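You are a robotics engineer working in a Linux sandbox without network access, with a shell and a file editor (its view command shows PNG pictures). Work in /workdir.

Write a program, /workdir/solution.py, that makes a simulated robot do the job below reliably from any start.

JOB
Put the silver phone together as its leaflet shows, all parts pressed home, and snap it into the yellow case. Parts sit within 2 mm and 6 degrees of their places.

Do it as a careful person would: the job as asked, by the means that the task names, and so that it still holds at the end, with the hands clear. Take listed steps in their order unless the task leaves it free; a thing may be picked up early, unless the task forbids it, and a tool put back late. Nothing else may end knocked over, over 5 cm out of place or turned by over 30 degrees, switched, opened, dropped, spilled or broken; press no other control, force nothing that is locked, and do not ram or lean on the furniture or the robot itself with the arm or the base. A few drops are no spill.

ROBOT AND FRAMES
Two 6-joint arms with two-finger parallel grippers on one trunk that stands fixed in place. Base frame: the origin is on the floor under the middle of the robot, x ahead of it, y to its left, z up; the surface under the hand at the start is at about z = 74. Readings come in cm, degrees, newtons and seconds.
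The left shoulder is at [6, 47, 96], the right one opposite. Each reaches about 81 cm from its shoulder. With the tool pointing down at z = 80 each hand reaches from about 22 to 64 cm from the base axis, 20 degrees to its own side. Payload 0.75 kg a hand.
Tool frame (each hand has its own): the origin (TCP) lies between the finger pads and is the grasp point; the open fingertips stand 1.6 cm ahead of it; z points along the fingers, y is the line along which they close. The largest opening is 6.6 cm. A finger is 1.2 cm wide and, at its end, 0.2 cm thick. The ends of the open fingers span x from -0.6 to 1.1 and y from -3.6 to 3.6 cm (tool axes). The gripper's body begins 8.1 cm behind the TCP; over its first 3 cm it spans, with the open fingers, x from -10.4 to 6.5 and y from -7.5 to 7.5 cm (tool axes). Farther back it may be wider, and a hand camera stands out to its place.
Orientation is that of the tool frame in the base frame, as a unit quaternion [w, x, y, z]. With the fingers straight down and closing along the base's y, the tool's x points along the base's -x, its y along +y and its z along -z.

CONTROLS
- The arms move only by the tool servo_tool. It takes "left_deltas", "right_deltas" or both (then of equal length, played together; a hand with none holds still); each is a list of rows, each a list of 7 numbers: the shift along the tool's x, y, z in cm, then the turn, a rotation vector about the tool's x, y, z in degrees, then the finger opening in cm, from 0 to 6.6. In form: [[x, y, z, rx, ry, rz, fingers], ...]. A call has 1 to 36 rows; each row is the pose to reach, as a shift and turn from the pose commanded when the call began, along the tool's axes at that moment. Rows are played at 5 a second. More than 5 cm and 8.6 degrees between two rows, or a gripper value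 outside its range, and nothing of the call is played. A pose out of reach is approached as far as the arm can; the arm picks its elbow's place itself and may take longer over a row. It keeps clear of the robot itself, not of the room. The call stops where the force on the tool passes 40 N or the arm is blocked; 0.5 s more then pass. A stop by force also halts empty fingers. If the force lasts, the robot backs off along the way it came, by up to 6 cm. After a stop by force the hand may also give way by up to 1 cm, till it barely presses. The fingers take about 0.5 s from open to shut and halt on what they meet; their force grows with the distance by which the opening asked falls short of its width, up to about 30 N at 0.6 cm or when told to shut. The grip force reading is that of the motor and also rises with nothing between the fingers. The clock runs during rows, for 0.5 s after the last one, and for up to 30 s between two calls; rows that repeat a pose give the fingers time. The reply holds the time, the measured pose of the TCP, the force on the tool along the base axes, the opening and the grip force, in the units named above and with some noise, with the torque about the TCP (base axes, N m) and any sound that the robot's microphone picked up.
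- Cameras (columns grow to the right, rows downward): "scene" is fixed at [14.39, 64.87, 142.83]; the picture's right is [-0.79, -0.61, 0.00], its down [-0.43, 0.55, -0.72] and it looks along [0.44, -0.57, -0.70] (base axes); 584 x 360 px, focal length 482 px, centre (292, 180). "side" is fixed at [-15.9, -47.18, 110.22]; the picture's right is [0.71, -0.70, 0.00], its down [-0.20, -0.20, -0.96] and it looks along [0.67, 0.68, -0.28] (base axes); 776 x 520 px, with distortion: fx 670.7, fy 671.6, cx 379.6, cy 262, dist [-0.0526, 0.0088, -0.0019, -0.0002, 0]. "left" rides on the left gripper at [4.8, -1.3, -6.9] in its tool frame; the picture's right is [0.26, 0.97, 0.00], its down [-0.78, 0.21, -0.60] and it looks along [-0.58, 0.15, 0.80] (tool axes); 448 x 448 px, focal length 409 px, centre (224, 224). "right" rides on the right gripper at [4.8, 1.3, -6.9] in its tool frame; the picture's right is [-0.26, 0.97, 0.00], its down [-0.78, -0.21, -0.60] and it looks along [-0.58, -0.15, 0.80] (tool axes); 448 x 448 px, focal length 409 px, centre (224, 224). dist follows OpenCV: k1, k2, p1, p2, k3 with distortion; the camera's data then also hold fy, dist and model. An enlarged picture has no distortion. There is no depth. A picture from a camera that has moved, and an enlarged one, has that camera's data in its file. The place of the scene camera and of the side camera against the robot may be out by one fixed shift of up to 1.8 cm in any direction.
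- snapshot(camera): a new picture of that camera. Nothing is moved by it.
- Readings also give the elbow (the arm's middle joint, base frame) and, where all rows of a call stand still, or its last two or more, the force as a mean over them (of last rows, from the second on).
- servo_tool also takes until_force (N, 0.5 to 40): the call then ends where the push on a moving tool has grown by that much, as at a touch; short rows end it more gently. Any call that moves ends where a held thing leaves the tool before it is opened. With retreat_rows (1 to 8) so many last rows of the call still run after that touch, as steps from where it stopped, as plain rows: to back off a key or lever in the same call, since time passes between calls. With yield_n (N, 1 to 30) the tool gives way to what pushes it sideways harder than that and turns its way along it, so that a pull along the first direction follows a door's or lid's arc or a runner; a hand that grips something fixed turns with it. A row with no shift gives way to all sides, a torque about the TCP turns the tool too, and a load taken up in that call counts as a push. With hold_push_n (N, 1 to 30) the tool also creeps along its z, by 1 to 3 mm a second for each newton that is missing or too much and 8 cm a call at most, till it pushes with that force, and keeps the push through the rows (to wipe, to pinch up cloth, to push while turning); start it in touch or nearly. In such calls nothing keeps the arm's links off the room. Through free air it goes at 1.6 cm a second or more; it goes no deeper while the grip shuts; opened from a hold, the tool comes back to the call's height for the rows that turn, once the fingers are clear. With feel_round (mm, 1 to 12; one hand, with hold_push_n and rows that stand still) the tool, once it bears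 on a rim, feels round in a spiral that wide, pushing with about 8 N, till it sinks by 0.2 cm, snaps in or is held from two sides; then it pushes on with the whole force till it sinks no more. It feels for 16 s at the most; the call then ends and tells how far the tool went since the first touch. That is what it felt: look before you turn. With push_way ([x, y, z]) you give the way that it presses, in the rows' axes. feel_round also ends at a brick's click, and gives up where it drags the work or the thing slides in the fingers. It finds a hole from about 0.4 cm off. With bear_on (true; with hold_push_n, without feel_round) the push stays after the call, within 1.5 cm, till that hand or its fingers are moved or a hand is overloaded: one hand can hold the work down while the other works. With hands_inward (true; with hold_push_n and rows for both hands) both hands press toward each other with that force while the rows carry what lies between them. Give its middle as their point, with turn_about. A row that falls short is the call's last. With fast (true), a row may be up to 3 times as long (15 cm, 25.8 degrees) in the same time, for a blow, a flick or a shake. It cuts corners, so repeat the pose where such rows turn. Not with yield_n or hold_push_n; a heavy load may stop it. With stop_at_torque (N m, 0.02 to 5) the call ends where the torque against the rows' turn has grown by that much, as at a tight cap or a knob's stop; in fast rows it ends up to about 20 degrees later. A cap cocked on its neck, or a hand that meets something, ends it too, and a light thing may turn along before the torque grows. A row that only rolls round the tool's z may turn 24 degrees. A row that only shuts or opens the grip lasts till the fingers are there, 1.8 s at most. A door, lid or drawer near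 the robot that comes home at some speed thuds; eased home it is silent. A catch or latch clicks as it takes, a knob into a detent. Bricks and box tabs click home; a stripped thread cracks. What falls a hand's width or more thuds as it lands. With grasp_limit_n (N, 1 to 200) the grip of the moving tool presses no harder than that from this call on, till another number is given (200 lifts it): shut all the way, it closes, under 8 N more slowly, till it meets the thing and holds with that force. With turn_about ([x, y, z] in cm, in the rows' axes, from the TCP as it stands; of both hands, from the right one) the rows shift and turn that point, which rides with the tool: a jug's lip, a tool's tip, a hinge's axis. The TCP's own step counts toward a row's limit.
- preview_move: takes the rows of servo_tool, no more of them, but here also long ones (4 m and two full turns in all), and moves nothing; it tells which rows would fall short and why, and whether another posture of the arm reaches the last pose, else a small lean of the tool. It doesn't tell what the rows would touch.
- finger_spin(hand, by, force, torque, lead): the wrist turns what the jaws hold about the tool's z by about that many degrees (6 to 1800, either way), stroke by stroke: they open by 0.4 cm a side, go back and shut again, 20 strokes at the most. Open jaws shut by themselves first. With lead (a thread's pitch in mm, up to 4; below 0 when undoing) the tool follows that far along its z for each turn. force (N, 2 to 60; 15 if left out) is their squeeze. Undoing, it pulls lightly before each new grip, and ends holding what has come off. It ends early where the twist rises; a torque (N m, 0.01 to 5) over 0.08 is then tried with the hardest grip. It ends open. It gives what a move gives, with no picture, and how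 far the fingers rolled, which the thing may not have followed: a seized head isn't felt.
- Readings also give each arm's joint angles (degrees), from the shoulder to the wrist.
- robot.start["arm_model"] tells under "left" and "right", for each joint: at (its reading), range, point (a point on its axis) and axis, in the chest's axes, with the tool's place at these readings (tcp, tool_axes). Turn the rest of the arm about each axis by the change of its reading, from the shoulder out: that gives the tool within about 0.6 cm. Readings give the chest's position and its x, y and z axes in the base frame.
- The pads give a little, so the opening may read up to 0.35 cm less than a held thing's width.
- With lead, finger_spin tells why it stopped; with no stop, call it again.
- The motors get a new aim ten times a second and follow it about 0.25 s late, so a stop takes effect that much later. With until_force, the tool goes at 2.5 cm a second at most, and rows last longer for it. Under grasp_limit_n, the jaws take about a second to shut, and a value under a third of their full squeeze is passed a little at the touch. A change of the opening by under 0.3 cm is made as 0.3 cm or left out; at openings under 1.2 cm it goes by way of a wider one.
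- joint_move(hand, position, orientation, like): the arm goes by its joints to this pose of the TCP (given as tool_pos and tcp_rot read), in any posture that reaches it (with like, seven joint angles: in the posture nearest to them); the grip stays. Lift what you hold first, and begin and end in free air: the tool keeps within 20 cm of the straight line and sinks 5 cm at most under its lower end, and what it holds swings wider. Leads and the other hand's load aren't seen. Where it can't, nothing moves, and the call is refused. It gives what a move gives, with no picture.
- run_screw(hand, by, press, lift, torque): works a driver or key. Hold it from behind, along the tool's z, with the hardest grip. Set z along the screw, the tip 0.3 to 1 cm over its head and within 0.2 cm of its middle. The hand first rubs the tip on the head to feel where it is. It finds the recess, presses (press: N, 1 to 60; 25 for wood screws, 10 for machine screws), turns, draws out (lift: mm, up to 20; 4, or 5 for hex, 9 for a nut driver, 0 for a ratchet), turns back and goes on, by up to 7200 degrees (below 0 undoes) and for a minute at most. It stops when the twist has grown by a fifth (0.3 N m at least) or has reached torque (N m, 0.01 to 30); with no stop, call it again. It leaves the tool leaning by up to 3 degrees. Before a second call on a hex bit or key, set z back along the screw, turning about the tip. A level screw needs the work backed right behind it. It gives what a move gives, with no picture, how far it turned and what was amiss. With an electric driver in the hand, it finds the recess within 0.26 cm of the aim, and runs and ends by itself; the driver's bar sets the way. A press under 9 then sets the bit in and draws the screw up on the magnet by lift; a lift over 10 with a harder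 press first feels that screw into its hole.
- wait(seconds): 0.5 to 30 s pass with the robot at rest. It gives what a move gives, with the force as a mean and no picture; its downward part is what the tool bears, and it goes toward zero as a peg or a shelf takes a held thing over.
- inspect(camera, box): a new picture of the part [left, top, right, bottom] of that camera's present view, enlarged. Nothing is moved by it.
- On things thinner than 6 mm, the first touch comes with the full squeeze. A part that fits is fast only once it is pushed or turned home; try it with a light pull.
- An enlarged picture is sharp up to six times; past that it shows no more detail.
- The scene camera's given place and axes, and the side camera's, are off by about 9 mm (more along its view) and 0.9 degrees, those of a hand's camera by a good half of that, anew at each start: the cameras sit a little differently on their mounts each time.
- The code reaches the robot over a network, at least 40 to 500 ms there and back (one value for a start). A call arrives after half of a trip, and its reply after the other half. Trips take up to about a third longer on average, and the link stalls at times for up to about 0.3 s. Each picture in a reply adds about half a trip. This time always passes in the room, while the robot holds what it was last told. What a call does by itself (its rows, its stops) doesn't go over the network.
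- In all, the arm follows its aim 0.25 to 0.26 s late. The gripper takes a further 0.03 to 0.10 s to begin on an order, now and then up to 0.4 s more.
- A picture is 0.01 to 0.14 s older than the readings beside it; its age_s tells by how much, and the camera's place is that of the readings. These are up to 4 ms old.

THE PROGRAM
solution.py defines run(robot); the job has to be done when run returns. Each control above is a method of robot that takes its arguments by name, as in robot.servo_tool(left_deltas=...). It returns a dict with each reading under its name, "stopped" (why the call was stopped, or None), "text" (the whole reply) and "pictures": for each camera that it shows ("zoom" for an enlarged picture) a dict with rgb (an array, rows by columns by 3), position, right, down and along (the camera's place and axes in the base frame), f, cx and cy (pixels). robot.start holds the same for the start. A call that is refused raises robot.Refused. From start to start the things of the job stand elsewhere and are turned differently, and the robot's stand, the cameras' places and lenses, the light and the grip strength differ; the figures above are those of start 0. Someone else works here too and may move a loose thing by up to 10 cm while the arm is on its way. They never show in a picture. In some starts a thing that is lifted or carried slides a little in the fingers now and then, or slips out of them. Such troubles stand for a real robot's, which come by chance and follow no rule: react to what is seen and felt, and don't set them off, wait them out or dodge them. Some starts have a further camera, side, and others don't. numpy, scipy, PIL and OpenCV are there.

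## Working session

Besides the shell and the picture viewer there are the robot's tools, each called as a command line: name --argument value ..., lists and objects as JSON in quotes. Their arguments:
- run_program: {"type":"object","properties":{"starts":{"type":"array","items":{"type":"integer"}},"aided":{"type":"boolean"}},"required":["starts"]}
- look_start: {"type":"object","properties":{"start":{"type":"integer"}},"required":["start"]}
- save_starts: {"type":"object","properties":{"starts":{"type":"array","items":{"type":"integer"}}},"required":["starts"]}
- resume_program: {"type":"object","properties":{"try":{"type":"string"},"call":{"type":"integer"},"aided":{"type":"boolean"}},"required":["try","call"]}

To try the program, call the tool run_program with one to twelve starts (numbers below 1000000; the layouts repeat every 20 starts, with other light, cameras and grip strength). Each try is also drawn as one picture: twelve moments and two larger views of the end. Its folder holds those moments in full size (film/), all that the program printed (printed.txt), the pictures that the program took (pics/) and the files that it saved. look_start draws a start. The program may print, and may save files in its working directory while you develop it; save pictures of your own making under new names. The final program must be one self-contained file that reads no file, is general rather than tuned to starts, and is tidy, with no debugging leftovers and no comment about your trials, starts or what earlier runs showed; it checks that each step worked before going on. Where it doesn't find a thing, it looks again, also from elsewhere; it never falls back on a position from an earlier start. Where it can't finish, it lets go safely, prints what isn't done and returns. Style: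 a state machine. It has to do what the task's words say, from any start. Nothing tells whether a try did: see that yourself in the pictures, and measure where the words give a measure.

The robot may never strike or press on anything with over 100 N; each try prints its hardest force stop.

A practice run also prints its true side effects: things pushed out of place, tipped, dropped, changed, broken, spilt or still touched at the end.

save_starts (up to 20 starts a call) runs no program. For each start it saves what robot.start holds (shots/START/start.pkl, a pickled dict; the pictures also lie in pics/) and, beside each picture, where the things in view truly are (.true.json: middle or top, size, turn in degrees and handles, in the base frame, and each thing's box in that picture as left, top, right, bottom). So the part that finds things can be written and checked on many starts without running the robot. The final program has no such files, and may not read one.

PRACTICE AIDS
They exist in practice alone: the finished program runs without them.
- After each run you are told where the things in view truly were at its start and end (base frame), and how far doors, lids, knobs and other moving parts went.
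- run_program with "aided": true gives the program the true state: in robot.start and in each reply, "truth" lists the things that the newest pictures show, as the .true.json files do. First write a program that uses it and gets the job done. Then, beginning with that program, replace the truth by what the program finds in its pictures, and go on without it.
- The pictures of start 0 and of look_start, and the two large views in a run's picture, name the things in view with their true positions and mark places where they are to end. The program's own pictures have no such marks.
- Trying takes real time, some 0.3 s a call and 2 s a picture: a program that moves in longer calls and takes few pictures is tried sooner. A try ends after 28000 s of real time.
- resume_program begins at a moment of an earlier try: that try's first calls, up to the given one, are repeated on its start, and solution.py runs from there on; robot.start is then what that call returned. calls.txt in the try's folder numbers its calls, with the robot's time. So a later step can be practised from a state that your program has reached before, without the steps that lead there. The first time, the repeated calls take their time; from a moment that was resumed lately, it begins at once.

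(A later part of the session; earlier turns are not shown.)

```bash
cd /workdir && cat src/b_vision.py; cat src/j_plan.py
```

```text
# ---------------------------------------------------------------- outlines in pictures

# How the inside of an outline differs in colour from what lies round it.
CONTRAST = {
    "any": (0, 0, 0), "light": (.33, .33, .33), "dark": (-.33, -.33, -.33), "yellow": (.4, .4, -.8),
    "red": (.8, -.4, -.4), "warm": (.7, 0, -.7), "green": (-.9, 1.2, -.3), "blue": (-.7, 0, .7), "pink": (.6, -.2, .7),
    "navy": (-1.1, -.1, .45),
}
KEYS = list(CONTRAST)
WEIGHTS = np.array(list(CONTRAST.values()), np.float32)


def box(x, y, sx, sy, r=0.0):
    """Corners, anticlockwise, of a rectangle with rounded corners."""
    points = []
    for k, (a, b) in enumerate([(1, 1), (-1, 1), (-1, -1), (1, -1)]):
        for t in np.radians(90 * k + (np.linspace(0, 90, 7) if r > 0.3 else np.array([0, 90] if r else [0]))):
            points.append((x + a * (sx / 2 - r) + r * math.cos(t), y + b * (sy / 2 - r) + r * math.sin(t)))
    return np.array(points)


def disc(x, y, r):
    t = np.linspace(0, 2 * math.pi, 16, endpoint=False)
    return np.c_[x + r * np.cos(t), y + r * np.sin(t)]


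@dataclass
class Outline:
    """A closed edge at height z. A wall below it ends at 'foot'; seen from its open side, the edge shows there."""
    corners: np.ndarray
    z: float
    contrast: str
    foot: float = None
    hollow: bool = False
    tag: str = ""
    weight: float = 1.0


class Shape:
    """Points along a thing's outlines, and the blocks (low and high corner) of it that can hide them."""

    def __init__(self, outlines, spacing, blocks=(), counts=None):
        rows, self.tags, self.counts = [], [], []
        for o in outlines:
            for a, b in zip(o.corners, np.roll(o.corners, -1, axis=0)):
                length = norm(b - a)
                n = counts[len(self.counts)] if counts else int(length / spacing + 0.5) * (length > 0.17)
                self.counts.append(n)
                for k in range(n):
                    along = (b - a) / length
                    p = (a + b) / 2 + along * (k - (n - 1) / 2) * (length - min(0.1, length / 2)) / n
                    rows.append([*p, o.z, o.z if o.foot is None else o.foot, along[1], -along[0],
                                 -1 if o.hollow else 1, KEYS.index(o.contrast), o.weight])
                    self.tags.append(o.tag)
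        rows = np.array(rows)
        self.top, self.foot, self.side = rows[:, :3], rows[:, 3], rows[:, 6]
        self.out = np.c_[rows[:, 4:6], np.zeros(len(rows))]
        self.along = np.cross([0, 0, 1], self.out)
        self.key, self.weight = rows[:, 7].astype(int), rows[:, 8]
        self.tags = np.array(self.tags)
        self.blocks = np.array(blocks, float).reshape(-1, 2, 3)

    def seen_from(self, eye):
        """The edge points as they show from this place, and which of them are in plain view."""
        points = self.top.copy()
        facing = self.side * np.einsum("ij,ij->i", eye - points, self.out) > 0
        points[facing, 2] = self.foot[facing]
        return points, ~hidden(points, eye, self.blocks)


def hidden(points, eye, blocks):
    ray = eye - points
    ray[np.abs(ray) < 1e-9] = 1e-9
    gone = np.zeros(len(points), bool)
    for low, high in blocks:
        a, b = (low + 0.01 - points) / ray, (high - 0.01 - points) / ray
        gone |= np.maximum(np.minimum(a, b).max(1), 0) < np.maximum(a, b).min(1)
    return gone


class Picture:
    """A picture, the pixels that show the room rather than the hand, and its camera's given pose."""

    def __init__(self, data):
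        self.rgb = np.asarray(data["rgb"], np.float32)
        self.f, self.centre = data["f"], np.array([data["cx"], data["cy"]]) - 0.5
        axes = np.array([data["right"], data["down"], data["along"]]).T
        self.given = pose(data["position"], Rotation.from_matrix(axes).as_matrix())
        self.clear = np.ones(self.rgb.shape[:2], np.uint8)
        self.blurs = {}

    def project(self, points):
        return self.f * points[..., :2] / np.maximum(points[..., 2:], 0.3) + self.centre

    def blurred(self, level):
        if level not in self.blurs:
            self.blurs[level] = cv2.GaussianBlur(self.rgb, (0, 0), 0.6 * 2 ** level)
        return self.blurs[level]

    def shows(self, pixels, margin=2):
        h, w = self.clear.shape
        u, v = np.round(pixels).astype(int).T
        inside = (u >= margin) & (u < w - margin) & (v >= margin) & (v < h - margin)
        return inside & (self.clear[v.clip(0, h - 1), u.clip(0, w - 1)] > 0)

    def cover(self, points, grow=0):
        """Marks the hull of these points (camera axes) as hidden."""
        hull = cv2.convexHull(np.round(self.project(points)).clip(-2e4, 2e4).astype(np.int32))
        cv2.fillConvexPoly(self.clear, hull, 0)
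        if grow:
            cv2.polylines(self.clear, [hull], True, 0, int(2 * grow))

    def cover_beyond(self, normal):
        """Marks as hidden what lies behind the plane through the camera that has this normal."""
        v, u = np.ogrid[:self.clear.shape[0], :self.clear.shape[1]]
        self.clear[normal[0] * (u - self.centre[0]) + normal[1] * (v - self.centre[1]) + normal[2] * self.f < 0] = 0


def find_edges(picture, points, along, out, key, reach):
    """Looks across each edge (camera axes), up to 'reach' cm or 2 px to both sides.

    Gives the pixels found, the directions across, the contrast there and the reach in pixels."""
    pixels = picture.project(points)
    way = picture.project(points + 0.01 * along) - pixels
    way /= np.linalg.norm(way, axis=1, keepdims=True) + 1e-12
    across = np.c_[way[:, 1], -way[:, 0]]
    across *= np.sign(np.einsum("ij,ij->i", across, picture.project(points + 0.01 * out) - pixels) + 1e-12)[:, None]
    span = max(2.0, reach * picture.f / np.median(points[:, 2]))
    level = max(0, round(math.log2(span / 5)))
    step = 0.5 * 2 ** level
    n = int(span / step) + 1
    offsets = np.arange(-n - 2, n + 3) * step
    profile = 0
    for side in (-2, 0, 2):
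        grid = (pixels + side * step * way)[:, None] + offsets[None, :, None] * across[:, None]
        profile = profile + cv2.remap(picture.blurred(level), grid.astype(np.float32), None, cv2.INTER_CUBIC,
                                      borderMode=cv2.BORDER_REPLICATE) / 3
    gain = np.clip(100 / (profile.mean((1, 2), keepdims=True) + 1), 1, 2.2)       # for edges that lie in shadow
    change = (profile[:, :-2] - profile[:, 2:]) * 2.5 * gain
    response = np.where((key == 0)[:, None], np.linalg.norm(change, axis=2) * 0.577,
                        np.einsum("ijk,ik->ij", change, WEIGHTS[key]))
    left, mid, right = response[:, :-2], response[:, 1:-1], response[:, 2:]
    peaks = np.where((mid > left) & (mid >= right) & (mid > 0), mid, 0)
    best = np.argmax(np.sqrt(peaks) * np.exp(-0.7 * (offsets[2:-2] / span) ** 2), axis=1)
    i = np.arange(len(points))
    a, b, c = left[i, best], mid[i, best], right[i, best]
    shift = offsets[2:-2][best] + step * np.clip(0.5 * (c - a) / np.maximum(2 * b - a - c, 1e-6), -0.5, 0.5)
    return pixels + shift[:, None] * across, across, peaks[i, best], span


@dataclass
class Fit:
    T: np.ndarray       # the thing in the camera's axes
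    score: float        # share of the edges in view that were found where they belong
    seen: float         # share of the edges that are in view
    info: np.ndarray    # inverse covariance of a nudge of T, from the pictures alone
    pull: np.ndarray    # that matrix times the nudge that the pictures alone would ask for
    found: np.ndarray   # for each edge point: 1 found, 0 missing, nan out of view

    @property
    def merit(self):
        return self.score * min(1.0, 0.4 + self.seen)


def fuse(first, second):
    """The pose that best agrees with two fits, which are given in the same axes."""
    pull = first.pull + second.pull + second.info @ between(first.T, second.T)
    return nudge(first.T, np.linalg.solve(first.info + second.info + np.diag([4, 4, 4, 0.01, 0.01, 0.01]), pull))


def edges_of(pictures, shape, T, reach, use=None):
    """For each picture: the shape's points in view, where their edges were found, and how sure that is."""
    points, visible = shape.seen_from(inv(T)[:3, 3])
    if use is not None:
        visible = visible & use
    inside = carry(T, points)
    for picture in pictures:
        i = np.flatnonzero(visible & picture.shows(picture.project(inside)) & (inside[:, 2] > 2))
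        if len(i):
            pixels, across, contrast, span = find_edges(picture, inside[i], shape.along[i] @ T[:3, :3].T,
                                                        shape.out[i] @ T[:3, :3].T, shape.key[i], reach)
            sure = np.clip((contrast - 4) / 12, 0, 1) * picture.shows(pixels)
            yield picture, i, points[i], pixels, across, sure, span


def fit(pictures, shape, guess, spread, reaches=(0.3, 0.15, 0.07, 0.03, 0.015), use=None, start=None):
    """Lays the shape over pictures taken from one place. 'spread' tells how far the guess may be out."""
    T = (guess if start is None else start).copy()
    prior = np.diag(1 / np.square(spread))
    found = np.full(len(shape.top), np.nan)
    for reach in reaches:
        views = list(edges_of(pictures, shape, T, reach, use))
        for round_ in range(5):
            info, pull = np.zeros((6, 6)), np.zeros(6)
            found[:] = np.nan
            for picture, i, points, pixels, across, sure, span in views:
                inside = carry(T, points)
                miss = np.einsum("ij,ij->i", pixels - picture.project(inside), across)
                slope = np.c_[across, -np.einsum("ij,ij->i", across, inside[:, :2]) / inside[:, 2]]
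                slope = slope * (picture.f / inside[:, 2:]) @ T[:3, :3]
                J = np.c_[slope, np.radians(np.cross(points, slope))]
                scale = max(0.35, span * (0.5, 0.35, 0.25, 0.18, 0.18)[round_])
                w = shape.weight[i] * sure / (1 + (miss / scale) ** 2) ** 2 / (1.5 * scale) ** 2
                info += J.T @ (w[:, None] * J)
                pull += J.T @ (w * miss)
                near = np.abs(miss) < np.maximum(0.9, 0.02 * picture.f / inside[:, 2])
                found[i] = np.fmax(found[i], near * sure)
            step = np.linalg.solve(info + prior, pull + prior @ between(T, guess))
            T, pull = nudge(T, step), pull - info @ step
    shown = ~np.isnan(found)
    score = np.average(found[shown], weights=shape.weight[shown]) if shown.any() else 0.0
    return Fit(T, float(score), float(shape.weight[shown].sum() / shape.weight.sum()), info, pull, found)


def from_above(picture, plane, half, cell):
    """The picture as a map of the x-y plane of 'plane' (camera axes), and which cells of it are in view."""
    n = 2 * int(half / cell) + 1
    K = np.array([[picture.f, 0, picture.centre[0]], [0, picture.f, picture.centre[1]], [0, 0, 1]])
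    H = K @ plane[:3, [0, 1, 3]] @ np.array([[cell, 0, -(n // 2) * cell], [0, cell, -(n // 2) * cell], [0, 0, 1]])
    level = max(0, round(math.log2(0.7 * cell * picture.f / max(plane[2, 3], 8))))
    flags = cv2.INTER_LINEAR | cv2.WARP_INVERSE_MAP
    view = cv2.warpPerspective(picture.blurred(level), H, (n, n), flags=flags, borderMode=cv2.BORDER_REPLICATE)
    clear = cv2.warpPerspective(picture.clear * 255, H, (n, n), flags=flags) > 250
    v, u = np.mgrid[:n, :n]
    return view, clear & (H[2, 0] * u + H[2, 1] * v + H[2, 2] > 2)


def search(picture, shape, plane, half, yaws, cell, count=3, use=None):
    """Poses on 'plane' (camera axes), within 'half' cm of its origin, at which the shape's edges match best."""
    eye = inv(plane)[:3, 3]
    level = float(np.median(shape.top[:, 2]))
    pad = int((np.linalg.norm(shape.top[:, :2], axis=1).max() + 1) / cell) + 2
    n = 2 * int(half / cell) + 1
    view, clear = from_above(picture, plane @ pose((0, 0, level)), (n // 2 + pad + 0.5) * cell, cell)
    clear = cv2.erode(clear.astype(np.uint8), np.ones((3, 3), np.uint8))
    gx, gy = cv2.Sobel(view, cv2.CV_32F, 1, 0) / 4, cv2.Sobel(view, cv2.CV_32F, 0, 1) / 4
    maps = {}

    def response(key, sector):
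        sector %= 12 if key == 0 else 24
        if (key, sector) not in maps:
            c, s = math.cos(sector * math.pi / 12), math.sin(sector * math.pi / 12)
            if key == 0:
                size = np.sqrt((gx * gx + gy * gy).mean(2))
                part = np.sqrt(np.square(c * gx + s * gy).mean(2))
            else:
                x, y = gx @ WEIGHTS[key], gy @ WEIGHTS[key]
                size, part = np.hypot(x, y), np.maximum(-(c * x + s * y), 0)
            match = ((part / (size + 1e-3)) ** 8 * size / (size + 12) * clear).astype(np.float32)
            maps[key, sector] = 0.5 * (match + cv2.dilate(match, np.ones((3, 3), np.uint8))) + 0.15 * (1 - clear)
        return maps[key, sector]

    best, best_yaw = np.zeros((n, n), np.float32), np.zeros((n, n), np.float32)
    for yaw in yaws:
        turn = flat(0, 0, 0, yaw)
        points, visible = shape.seen_from(carry(inv(turn), eye))
        i = np.flatnonzero(visible if use is None else visible & use)
        i = i[np.linspace(0, len(i) - 1, min(len(i), 130)).astype(int)]
        points, out = carry(turn, points[i]), shape.out[i] @ turn[:3, :3].T
        spots = points[:, :2] + (points[:, :2] - eye[:2]) * (points[:, 2:] - level) / (eye[2] - points[:, 2:])
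        spots = np.round(spots / cell).astype(int).clip(-pad, pad) + pad
        sectors = np.round(np.arctan2(out[:, 1], out[:, 0]) * 12 / math.pi).astype(int)
        total = np.zeros((n, n), np.float32)
        for (u, v), key, sector, w in zip(spots, shape.key[i], sectors, shape.weight[i] / shape.weight[i].sum()):
            total += np.float32(w) * response(key, sector)[v:v + n, u:u + n]
        best_yaw[total > best] = yaw
        best = np.maximum(best, total)
    results = []
    for _ in range(count):
        v, u = np.unravel_index(np.argmax(best), best.shape)
        results.append((float(best[v, u]), plane @ flat((u - n // 2) * cell, (v - n // 2) * cell, 0, best_yaw[v, u])))
        cv2.circle(best, (int(u), int(v)), max(2, pad // 5), 0, -1)
    return results


# ---------------------------------------------------------------- which hand takes a thing, how, and where to

UTMOST = 59.5       # the wrist's greatest distance from the shoulder in fetching a thing
REACH = 58.0        # and in putting it down
STEADY = 54.0       # the distance up to which the arm is steady enough for fine work
SPARE = 7           # degrees that a plan leaves to the joints
BODY = np.array([(x, y, -9.7) for x in (-10.8, 6.6) for y in (-7.5, 7.5)])      # corners of the gripper's body
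FINGER = np.array([(x, y, -h) for h in (0, 0.08, 0.16, 0.25, 0.4, 0.6, 0.85, 1.2, 1.7, 2.4)
                   for x in np.linspace(-TIP_HALF + FAR_EDGE[0] * h, TIP_HALF + OUTER_EDGE[0] * h, 9 if h == 0 else 5)
                   for y in (0, TIP_THICK + OUTER_EDGE[1] * h)])
MEETING = TABLE + 12.5      # the height at which one hand passes a thing to the other
LET_GO = 0.35       # by how much the jaws open to let a thing go


@dataclass
class Plan:
    thing: Thing
    arm: Arm
    grasp: Grasp
    cost: float
    site: np.ndarray = None     # where the thing is to be put down, unless that is its seat
    shove: np.ndarray = None    # for a thing that is slid rather than lifted: the pose to aim at, in its seat's axes

    @property
    def goal(self):
        return self.thing.base.T @ self.thing.seat if self.site is None else self.site


class Planner:
    def __init__(self, bench):
        self.bench = bench
        self.shunned = []       # poses in which a hand has failed to take a thing

    def clearance(self, hand, width, opening, thing, margin, brush=0.0):
        """How high the fingers stay, as they close, over whatever lies within the margin of them, this thing apart.

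        Their slanting backs may push things aside by 'brush' cm."""
        tips = [FINGER[FINGER[:, 2] == 0] + (0, y, 0) for y in np.arange(width / 2, opening / 2, 0.25)]
        finger = np.vstack([*tips, FINGER + (0, opening / 2, 0)])
        margins = np.tile(np.interp(-finger[:, 2], (0, 0.25), (margin, margin - brush)), 2)[:, None, None]
        points = carry(hand, np.r_[finger, finger * (1, -1, 1)])
        least = points[:, 2].min() - TABLE
        for other in self.bench.lying(thing):
            beneath = other in self.bench.risers and norm(other.T[:2, 3] - thing.T[:2, 3]) < 0.5
            if not beneath and norm(other.T[:2, 3] - hand[:2, 3]) < norm(other.size) / 2 + opening / 2 + 3:
                inside, solids = carry(inv(other.T), points)[:, None], np.array(other.solids)
                over = (np.maximum(solids[:, 0] - inside, inside - solids[:, 1]) < margins)[..., :2].all(2)
                least = min(least, np.where(over, inside[..., 2] - solids[:, 1, 2], np.inf).min())
        return least

    def release_height(self, thing, hand, width, least):
        """The least height over this pose at which the fingers can open without touching anything."""
        return float(np.clip(0.03 - self.clearance(hand, width, width + LET_GO - 0.05, thing, 0.04), least, least + 1.5))

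    def strain(self, arm, hand):
        """What speaks against this pose: a stretched arm, or a gripper that hangs low or comes near to something."""
        body = carry(hand, BODY)
        if arm.stretch(hand) > UTMOST or body[:, 2].min() < TABLE + 2.5 or off_trunk(hand @ inv(TIP)) < 0:
            return math.inf
        low, stretch = max(0, TABLE + 4.5 - body[:, 2].min()), arm.stretch(hand)
        return self.bench.chart.crowding(hand) + 3 * low + 0.05 * max(0, stretch - STEADY + 2) ** 2 + 2 * max(0, stretch - REACH)

    @staticmethod
    def reaches(arm, hand):
        return all(arm.angles_for(raised(hand, z), SPARE) is not None for z in (0, 4))

    def transfer(self, thing, lean, site=None, reach=REACH, ways=None):
        """The best way to take the thing to this site, or to its seat, leaning and reaching there no more than that."""
        best = Plan(thing, None, None, math.inf, site)
        goal = best.goal
        options = [(grasp.cost + self.strain(arm, thing.T @ grasp.hand) + self.strain(arm, goal @ grasp.hand), arm, grasp)
                   for arm in self.bench.arms for grasp in ways or thing.grasps
                   if abs(grasp.lean) <= lean and arm.stretch(goal @ grasp.hand) <= reach]
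        for cost, arm, grasp in sorted(options, key=lambda option: option[0]):
            if cost >= best.cost:
                break
            lift = max(0, 0.04 - self.clearance(thing.T @ grasp.hand, grasp.width, grasp.opening, thing, 0.06, 0.12))
            if lift > grasp.bite - 0.03:
                continue
            grasp = replace(grasp, hand=raised(grasp.hand, lift), bite=grasp.bite - lift)
            take, put = thing.T @ grasp.hand, goal @ grasp.hand
            cost += np.interp(grasp.bite, (0.03, 0.12, 0.18, 0.23, 0.28, 0.4), (16, 8, 4, 1.5, 0.3, 0))
            cost += 3 * np.clip(-0.1 - self.clearance(take, grasp.width, grasp.opening, thing, 0.25), 0, 0.3)
            cost += 2 * sum(norm(between(take, old) * (1, 1, 3, 0.1, 0.1, 0.1)) < 0.7 for old in self.shunned)
            if cost < best.cost and self.reaches(arm, take) and self.reaches(arm, put):
                if site is None:
                    cost += 5 * (self.release_height(thing, put, grasp.width, thing.drop) - thing.drop)
                best = min(best, Plan(thing, arm, grasp, cost, site), key=lambda plan: plan.cost)
        return best if best.arm else None

    def pick_up(self, thing):
        """A plan that only takes hold of the thing."""
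        plan = self.transfer(thing, 12, thing.T) or self.transfer(thing, 35, thing.T, UTMOST)
        return plan and replace(plan, site=None)

    def slide(self, thing, lie):
        """A plan that slides a thing with one edge on a rib downhill, against the far wall of its seat, where it drops in."""
        axis = np.argmax(np.abs(lie[:2, 3]))
        plan = self.transfer(thing, 35, ways=[replace(grasp, cost=grasp.cost + 3 * abs(grasp.hand[axis, 1])) for grasp in thing.grasps])
        return plan and replace(plan, shove=pose((*0.06 * np.clip(lie[:2, 2] * thing.size[:2] / (RIB - FLOOR), -1, 1), lie[2, 3])))

    def squeeze(self, thing, lie):
        """A plan that does the same for a part that clings to the frame: one finger takes that edge, the other the frame's far side."""
        axis = np.argmax(np.abs(lie[:2, 3]))
        side = np.sign(lie[axis, 3])
        span = (thing.base.size[axis] + thing.size[axis]) / 2 + side * (thing.seat @ lie)[axis, 3] + 0.15
        edge = replace(thing.outlines[0], z=thing.outlines[0].z + RIB - FLOOR - lie[2, 3])
        ways = [grasp for grasp in grasps(edge, (0, 180) if axis else (90, 270), 0.25, (0, -0.3, 0.3), span, rooms=(0.4, 0.16))
                if span < OPEN - 0.4 and grasp.hand[axis, 3] * side < 0]
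        plan = ways and self.transfer(thing, 35, ways=ways)
        return plan and replace(plan, shove=np.eye(4))

    def sites(self, thing, arms):
        """Free places within these arms' reach where the thing could be put down, each with a cost for being cramped."""
        taken = cells_in(*[other.footprint() for other in self.bench.lying(thing)])
        free = reshaped(self.bench.chart.bare, cv2.MORPH_CLOSE, CELL) & ~taken
        room = CELL * cv2.distanceTransform(np.pad(free, 1).astype(np.uint8), cv2.DIST_L2, 5)[1:-1, 1:-1]
        spots = GRID[::3, ::3][room[::3, ::3] > thing.size[:2].min() / 2]
        spots = spots[[self.span(arms, pose((*spot, TABLE))) < REACH + 4 for spot in spots]]
        points = np.stack(np.meshgrid(*[np.linspace(-s / 2, s / 2, int(s) + 2) for s in thing.size[:2]]), -1).reshape(-1, 2)
        for yaw in yaw_of(thing.T) + np.arange(0, 360, 20):
            gaps = at_spots(room, spots[:, None] + points @ rot([0, 0, yaw])[:2, :2].T).min(1)
            for spot, gap in zip(spots[gaps > 0.9], gaps[gaps > 0.9]):
                yield 0.6 * max(0, 2 - gap), flat(*spot, TABLE, yaw)

    def shift(self, thing, drawback, sequel=lambda site: 0):
        """A plan that takes the thing to the free place with the least drawback, and with the cheapest sequel."""
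        ranked = [(cost + drawback(site) + 0.02 * norm(site[:2, 3] - thing.T[:2, 3]) + 0.004 * abs(yaw_of(site @ inv(thing.T))), site)
                  for cost, site in self.sites(thing, self.takers(thing, 35))]
        ranked.sort(key=lambda entry: entry[0])
        plans = []
        for cost, site in ranked[:12] + ranked[12:200:8] + ranked[200:1000:40] + ranked[1000::200]:
            plan = self.transfer(thing, 35, site)
            cost += plan.cost + sequel(site) if plan else math.inf
            if cost < math.inf:
                plans.append((cost, plan))
                if len(plans) == 8:
                    break
        return min(plans, key=lambda entry: entry[0])[1] if plans else None

    def takers(self, thing, lean):
        """The arms that can reach the thing."""
        return [arm for arm in self.bench.arms
                if any(abs(grasp.lean) <= lean and self.strain(arm, thing.T @ grasp.hand) < math.inf for grasp in thing.grasps)]

    @staticmethod
    def span(arms, T):
        """How far the nearest of these arms has to stretch to work upright at this place."""
        return min((norm(T[:3, 3] + (0, 0, 21.6) - arm.shoulder) for arm in arms), default=math.inf)

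    def awkward(self, arms, T):
        """How ill this place suits these arms: it may be far from them, or too near the trunk."""
        return float(np.interp(self.span(arms, T), (48, 52, STEADY, REACH, 66), (0, 0.3, 1, 2.5, 5)) + max(0, 28.5 - T[0, 3]))

    def set_aside(self, thing):
        frame = self.bench.frame.T
        arms = [arm for arm in self.bench.arms if self.span([arm], frame) < REACH] or self.bench.arms
        return self.shift(thing, lambda site: self.awkward(arms, site) - 0.1 * min(15, norm(site[:2, 3] - frame[:2, 3])))

    def bring_seat(self, steps, urgent):
        """A plan that brings the seats of these steps to the arms that can take their things, the first above all if that is urgent."""
        thing = steps[0]
        needs = [(self.takers(part, 35 if part is thing else 24) or self.bench.arms, part.seat, 3 if urgent and part is thing else 0.5)
                 for part in steps if part.base is thing.base and not part.lost]

        def drawback(site):
            return sum(weight * self.awkward(arms, site @ seat) for arms, seat, weight in needs)

        def sequel(site):
            plan = self.transfer(thing, 35, site @ thing.seat)
            return plan.cost if plan else math.inf

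        plan = self.shift(thing.base, drawback, sequel)
        return plan if plan and drawback(plan.site) < drawback(thing.base.T) - 1.2 else None

    def bring_thing(self, thing):
        """A plan that takes the thing to where an arm that works at its seat can reach it."""
        seat = thing.base.T @ thing.seat
        nearest = min(self.bench.arms, key=lambda arm: self.span([arm], seat))
        return self.shift(thing, lambda site: self.awkward([nearest], site))

    def meeting(self, giver, taker):
        """Poses in which the hands face each other with their jaws crossed, and the giver's load between them."""
        facing = rot([-math.copysign(90, giver.shoulder[1] - taker.shoulder[1]), 0, 0])
        for x, swing, roll, cross in itertools.product((38, 35, 42, 46), (0, 20, -20), range(0, 360, 90), (90, -90)):
            T = flat(x, 0, MEETING, swing) @ pose(turn=facing) @ flat(0, 0, 0, roll)
            giving = T @ inv(giver.held)
            taking = T @ flat(0, 0, 0, yaw_of(giver.held @ DOWN) + cross)
            if all(arm.angles_for(pose_, 5) is not None and self.strain(arm, pose_) < 1 for arm, hand in ((giver, giving), (taker, taking))
                   for pose_ in (hand, raised(backed(hand, 8), 6))):
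                return giving, taking
        raise Trouble("the hands can't meet")

    def serves(self, arm, hand):
        return self.strain(arm, hand) < 2 and self.reaches(arm, hand)

    def resting_place(self, thing, arm, grasp):
        """A free place near its seat where this arm can set down a thing that it holds so."""
        drawback = lambda site: self.awkward([arm], site) + 0.05 * norm(site[:2, 3] - thing.base.T[:2, 3])
        for _, site in sorted(self.sites(thing, [arm]), key=lambda entry: entry[0] + drawback(entry[1])):
            if self.serves(arm, site @ grasp.hand):
                return raised(site, 0.15)
        raise Trouble("there is no room for the " + thing.name)

    def poke(self, T, arm):
        """The hand, and its pose, that best presses at this place."""
        options = []
        for other, turn, lean in itertools.product(self.bench.arms, (0, 90, 180, 270), LEANS):
            tilt = pose((0, 0, TIP_HALF * abs(math.sin(math.radians(lean)))), rot([0, lean, 0]))
            hand = flat(*T[:3, 3], yaw_of(T) + turn) @ tilt @ DOWN
            effort = 0.004 * norm(between(other.hand, hand)[3:]) + 0.5 * (other is not arm)
            options.append((self.strain(other, hand) + 0.1 * abs(lean) + effort, other, hand))
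        for cost, other, hand in sorted(options, key=lambda option: option[0]):
            if cost < math.inf and self.reaches(other, hand):
                return other, hand
        raise Trouble("no hand can press there")

    def other_side(self, arm, hand):
        """This pose, turned about the fingers as far as the arm allows."""
        turned = [hand @ flat(0, 0, 0, side * turn) for turn in (150, 120, 90, 60, 30) for side in (1, -1)]
        return next((view for view in turned if self.strain(arm, view) < 0.8 and self.reaches(arm, view)), hand)
```

```bash
cd /workdir; cat tr.py; cat rs.sh; cat ld.py; cat vs.py; cat t51.py
```

```text
from dev import *
import dev,os,traceback
CFG=json.load(open('/workdir/cfg.json')) if os.path.exists('/workdir/cfg.json') else {}
LOG=[]; IMS=[]; LAB=[]
def log(*a):
    s=' '.join(str(x) for x in a); open('log.txt','a').write(s+'\n')
class Counted:
    def __init__(s,robot,n=0):
        s.robot,s.n,s.start,s.Refused=robot,n,robot.start,robot.Refused; s.truth={t['name']:t for t in robot.start.get('truth',[])}; s.clock=robot.start['clock']; s.pics=0; s.when={}
    def __getattr__(s,k):
        f=getattr(s.robot,k)
        def g(**kw):
            s.n+=1
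            try: r=f(**kw)
            except s.Refused as e: log('  [%d] refused'%s.n,e); raise
            s.clock=r.get('clock',s.clock); s.pics+=k in('snapshot','inspect'); s.last=r
            for t in r.get('truth',[]): s.truth[t['name']]=t; s.when[t['name']]=s.n
            if r.get('stopped'): log('  [%d] stopped:'%s.n,r['stopped'])
            for l in r.get('text','').split('\n'):
                if l.startswith('heard'): log('  [%d]'%s.n,l)
            return r
        return g
NAMES={'frame':'silver phone frame','case':'yellow phone case','logic':'green logic board','shield':'steel shield lid','earpiece':'earpiece speaker','camera':'camera module','charger':'blue charging board','motor':'vibration motor','speaker':'square loudspeaker','battery':'slim red battery','screen':'black touch screen'}
J=[None]
def true(thing):
    r=J[0].robot; t=r.truth.get(NAMES.get(thing.key)) or next((v for k,v in r.truth.items() if thing.key in k),None)
    return t
def tstr(thing):
    t=true(thing)
    return '' if not t else f"true {t['centre'][:2]} z{t['foot_top_z']} yaw {t['yaw']} tilt {t.get('tilt')}"
def pstr(T): return f"({T[0,3]:.2f},{T[1,3]:.2f},{T[2,3]:.2f}) yaw {yaw_of(T):.1f} tilt {tilt_of(T):.1f}"
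def show(im,label): IMS.append(im); LAB.append(f'{J[0].robot.n} {label}')
_note=Bench.note
def note(self,picture,thing,found,*a,**k):
    old=thing.T; T=_note(self,picture,thing,found,*a,**k)
    log(f'  [{J[0].robot.n}] see {thing.key} s{found.score:.2f} v{found.seen:.2f}',pstr(T),'' if old is None else f'moved {between(old,T)}',tstr(thing))
    if len(found.found)==len(thing.shape.top): show(draw(picture,thing.shape,found.T,found.found,False,400),thing.key)
    else: show(draw(picture,thing.shape,found.T,None,False,400),thing.key)
    return T
Bench.note=note
_match=Bench.match
def match(self,picture,thing,*a,**k):
    try: return _match(self,picture,thing,*a,**k)
    except Lost:
        p,sh,f=max(RF[-3:],key=lambda r:r[2].merit); log('  measure failed',thing.key,round(f.score,2),round(f.seen,2),tstr(thing))
        show(draw(p,sh,f.T,f.found,False,400),'LOST '+thing.key); raise
Bench.match=match
def vec(T): return between(np.eye(4),T)
_fuse=dev.fuse
def fuse(a,b):
    T=_fuse(a,b); log('  FUSED',vec(a.T),vec(b.T),'=>',vec(T),tstr(J[0].steps[0])); return T
dev.fuse=fuse
_follow=Bench.follow
def follow(self,arm,thing,T,*a,**k):
    RF.clear(); R=_follow(self,arm,thing,T,*a,**k); p,sh,f=RF[0]; show(draw(p,sh,f.T,f.found,False,400),'follow '+thing.key)
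    log(f'  [{arm.robot.n}] follow {thing.key} s{f.score:.2f} v{f.seen:.2f}',between(T,R)); return R
Bench.follow=follow
_refine=dev.refine; RF=[]
def refine(picture,shape,*a,**k):
    f=_refine(picture,shape,*a,**k); RF.append((picture,shape,f)); del RF[:-12]; return f
dev.refine=refine
_lal=Job.look_at_load
def look_at_load(self,*a,**k):
    old=self.arm.held; RF.clear()
    try: return _lal(self,*a,**k)
    finally:
        if RF:
            p,sh,f=max(RF,key=lambda r:r[2].merit); show(draw(p,sh,f.T,f.found,False,400),'held')
            log(f'  [{self.robot.n}] held s{f.score:.2f} v{f.seen:.2f} moved',between(old,self.arm.held),'opening',self.arm.opening,pstr(self.arm.hand@self.arm.held),tstr(self.arm.load))
Job.look_at_load=look_at_load
_ease=Arm.ease; MISSED=set()
def ease(self,hand,across,upward,point=(0,0,0),*a,**k):
    job=J[0]; key=self.load and self.load.key
    if key in str(CFG.get('miss','')).split(',') and sys._getframe(1).f_code.co_name=='lower' and job.plan.site is None and key not in MISSED:
        rng=np.random.default_rng(int(abs(job.robot.start['left_tool_pos'][0])*1000)+len(key)*7+ord(key[0])+CFG.get('seed',0)); ang=rng.choice(8)*np.pi/4; d=rng.uniform(.12,.2)*np.array([np.cos(ang),np.sin(ang),0])
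        hand=pose(job.seat[:3,:3]@d)@hand; MISSED.add(key); log('  MISS on purpose',key,d)
    n=self.robot.n; m=lambda:np.r_[carry(hand,point)-carry(self.hand,point),between(self.hand,hand)[5]]; m0=m()
    r=_ease(self,hand,across,upward,point,*a,**k); log(f'  [{self.robot.n}] ease {self.robot.n-n} calls',m0,'->',m(),r); return r
Arm.ease=ease
_bear=Arm.bear_down
def bear_down(self,hand,forces):
    n=self.robot.n; r=_bear(self,hand,forces); force=forces[self.robot.n-n-2]; log(f'  [{self.robot.n}] bear {force}',self.hand[:3,3]-hand[:3,3],'low %.2f'%(r-hand[2,3]),REC[-2]['force']); return r
Arm.bear_down=bear_down
_play=Arm.play; REC=[]
def play(self,aims,grip=None,**o):
    q0,t0,A=self.q,self.clock,self.solve(self.aim,self.q); aims=list(aims); Q=[]
    for T in aims: Q.append(self.solve(T,Q[-1] if Q else A))
    try: return _play(self,aims,grip,**o)
    finally:
        l=self.robot.last
        REC.append(dict(n=self.robot.n,side=self.side,t0=t0,t=self.clock,q0=q0,q=self.q,aim0=A,aims=np.array(Q),raw=np.array(l[self.side+'_joint angles'])[JOINTS],force=self.force,torque=np.array(l[self.side+'_torque']),load=self.load and self.load.key,who=sys._getframe(1).f_code.co_name,J=self.chain(self.q)[1],tool=self.tool))
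Arm.play=play
_peer=Bench.peer; VIEWS=[]
def peer(self,*a,**k):
    p=_peer(self,*a,**k)
    if p is not None and CFG.get('views'): VIEWS.append(p)
    return p
Bench.peer=peer
_clasp=Arm.clasp
def clasp(self,grasp,squeeze):
    _clasp(self,grasp,squeeze); log(f'  [{self.robot.n}] clasp',self.side,'width %.2f'%grasp.width,'opening',self.opening,'force',self.robot.last[self.side+'_gripper_force'])
Arm.clasp=clasp
_sf=Job.sight_face
def sight_face(self,face,T,*a):
    RF.clear()
    try:
        R=_sf(self,face,T,*a); log(f'  [{self.robot.n}] face',between(T,R),'in hand',vec(inv(self.helper.hand)@R@DOWN)); return R
    finally:
        p,sh,f=max(RF,key=lambda r:r[2].merit); show(draw(p,sh,f.T,f.found,False,400),'face %.2f'%f.score)
Job.sight_face=sight_face
_park=Bench.park
def park(self,arm):
    _park(self,arm); job=J[0]
    if sys._getframe(1).f_code.co_name=='part_hands' and job.arm.load: job.look_at_load(0.25); log('   grip',job.robot.last.get(job.arm.side+'_gripper_force'))
Bench.park=park
def attach(job,r):
    job.robot=r
    for a in job.bench.arms: a.robot=r
def flush(name):
    if IMS:
        sheet(IMS,name+'.jpg',min(4,len(IMS)),400,LAB); IMS.clear(); LAB.clear()
class Stop(Exception): pass
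def traced(name):
    f=getattr(Job,name)
    def g(self):
        r=self.robot; attach(self,None)
        pickle.dump((self,name,r.truth),open(f'ck_{r.n}.pkl','wb')) if r.n!=getattr(r,'saved',-1) else None
        r.saved=r.n; attach(self,r)
        key=self.steps[0].key if self.steps else '-'
        if CFG.get('until')==f'{name} {key}' or CFG.get('until')==key or r.clock>CFG.get('clock',1e9) or self.setbacks>=CFG.get('setbacks',99): raise Stop
        log(f'[{r.n}] t={r.clock:.0f} {name.upper()} {key}'); t=time.process_time(); n=r.n
        try: return f(self)
        except (Trouble,r.Refused) as e: log('  TROUBLE',e); print(f'[{r.n}] {name} {key}:',end=' '); raise
        finally:
            flush(f's{n:04d}_{name}_{key}')
            if name=='check' and self.lie is not None: log('  LIE',key,vec(self.lie),'true tilt',(true(self.steps[0]) or {}).get('tilt'))
            if name in("choose","set_right") and self.plan:
                p=self.plan; log(f'  plan {p.thing.key} {p.arm.side} turn {yaw_of(p.grasp.hand@DOWN):.0f} at {p.grasp.hand[:3,3]} lean {p.grasp.lean} room {p.grasp.opening-p.grasp.width:.1f} bite {p.grasp.bite:.2f} cost {p.cost:.2f}','seat' if p.site is None else 'site '+pstr(p.site),f'cpu {time.process_time()-t:.1f}')
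    g.__name__=name; g.plain=f; setattr(Job,name,g)
for _n in CFG.get('states','survey choose size_up grasp lower check set_right press next_step back_off put_back slide offer take_over finish').split():
    if hasattr(Job,_n): traced(_n)
def go(robot):
    if CFG.get('run'):
        if CFG.get('calls'): CFG['run'],CFG['call']=[(a,int(b)) for a,b in (x.split(':') for x in CFG['calls'].split(',')) if os.path.basename(os.getcwd()).split('_')[1]==a.split('_')[1]][0]
        job,name,truth=pickle.load(open(f"/workdir/runs/{CFG['run']}/ck_{CFG['call']}.pkl",'rb')); r=Counted(robot,CFG['call']); r.truth={**truth,**r.truth}; attach(job,r)

        if os.path.exists('/workdir/patch.py'): exec(open('/workdir/patch.py').read(),{**globals(),'job':job})
        state=getattr(job,CFG.get("state") or name)
    else: r=Counted(robot); job=Job(r); state=None
    J[0]=job
    try: job.run(state)
    except Stop: print('stopped by cfg')
    except Exception: traceback.print_exc(); flush('crash')
    pickle.dump(REC,open('rec.pkl','wb'))
    if VIEWS:
        attach(job,None)
        for p in VIEWS: p.blurs={}; p.rgb=p.rgb.astype(np.uint8)
        pickle.dump((job,VIEWS),open('views.pkl','wb'))
    print('calls',r.n,'pics',r.pics,'clock',round(r.clock))
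#!/bin/bash
# usage: rs.sh key=value ...   (run=, call=, until=, state=, setbacks=, clock=)
python3 - "$@" <<'P'
import sys,json
d={}
for a in sys.argv[1:]:
    k,v=a.split('=',1); d[k]=int(v) if v.isdigit() else v
json.dump(d,open('/workdir/cfg.json','w')); print(d)
P
cat > /workdir/solution.py <<'P'
import sys; sys.path.insert(0,'/workdir')
import tr
def run(robot): tr.go(robot)
P
# landings: python3 ld.py 'glob'
import glob,re,sys
for d in sorted(glob.glob('/workdir/runs/'+sys.argv[1]+'_start*')):
    st=None; key=None; fm=''; rows=[]; last=''; turn=''
    for l in open(d+'/log.txt'):
        m=re.match(r'\[\d+\] t=\d+ (\w+) (\w+)',l)
        if m: prev,st,key=st,m[1],m[2]
        m=re.match(r'  plan (\w+) (\w+) turn (\S+)',l)
        if m: turn=m[2][0]+m[3]
        if st=='LOWER' and ' ease ' in l: last=re.sub(r'\s+',' ',l.split('->')[1].split(']')[0][2:]).strip()
        m=re.search(r'see (\w+) s(\S+) .* moved \[(.*)\] true.*tilt (\S+)',l)
        if m and st=='CHECK':
            v=[float(x) for x in m[3].split()]
            if m[1]!=key: fm=f'{v[0]:.2f},{v[1]:.2f}'
            elif len(sys.argv)<3 or key in sys.argv[2:]:
                if prev=='LOWER': rows.append(f'\n  {key[:4]} {turn} base {fm} off {v[0]:.2f},{v[1]:.2f},{v[2]+.15:.2f} t{m[4]}')
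                else: rows.append(f' => {v[0]:.2f},{v[1]:.2f},{v[2]+.03:.2f} ({v[3]:.0f},{v[4]:.0f}) t{m[4]}')
                fm=''
    print(d.split('/')[-1],''.join(rows))
# stack sheets: python3 vs.py RUN pattern... -> v/a.jpg
import sys,glob,cv2,numpy as np
run=sys.argv[1]; tiles=[]
for p in sys.argv[2:]:
    for f in sorted(glob.glob(f'/workdir/runs/{run}/s*{p}*.jpg')):
        im=cv2.imread(f)
        for y in range(0,im.shape[0],400):
            for x in range(0,im.shape[1],400):
                t=im[y:y+400,x:x+400]
                if t.mean()>3: tiles.append(np.pad(t,((0,400-t.shape[0]),(0,400-t.shape[1]),(0,0))))
tiles=tiles[-16:]; n=min(4,len(tiles)); tiles+=[tiles[0]*0]*(-len(tiles)%n)
cv2.imwrite('/workdir/v/a.jpg',np.vstack([np.hstack(tiles[i:i+n]) for i in range(0,len(tiles),n)]))
import glob,re,collections
car=collections.Counter(); slip=collections.defaultdict(list)
for f in sorted(glob.glob('runs/0*/log.txt')):
    n=int(f[5:8])
    if n<46: continue
    L=open(f).read().split('\n'); key=None; plan=''
    for i,l in enumerate(L):
        m=re.match(r'  plan (\w+)',l)
        if m: key=m.group(1); plan=l
        if re.search(r'\] t=\d+ (\w+)',l): st=re.search(r'\] t=\d+ (\w+)',l).group(1)
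        if st=='GRASP' and re.search(r't=\d+ GRASP',l): car[key]+=1
        if 'TROUBLE' in l and ('left the tool' in l or 'slipped' in l):
            nxt=next((x for x in L[i:i+14] if f'see {key}' in x),'')
            t=re.search(r'z\[.*',nxt); b=re.search(r'lean (\S+).*bite (\S+)',plan)
            slip[key].append(f"{f[5:-8]} {st} {re.search(r'row .d*',l).group(0) if 'row' in l else ''} l{b.group(1)} b{b.group(2)} -> {t.group(0) if t else '?'}")
for k in car:
    print(k,len(slip[k]),'/',car[k])
    for s in slip[k]: print('    ',s)
```

```bash
cd /workdir && ls runs 2>/dev/null | tail -15; ls -d */ | head -30
```

```text
071_start76
071_start78
071_start80
071_start82
072_start82
073_start83
073_start84
073_start85
073_start86
073_start87
073_start88
073_start89
073_start90
073_start91
073_start92
__pycache__/
old/
pics/
runs/
shots/
src/
start0/
v/
```

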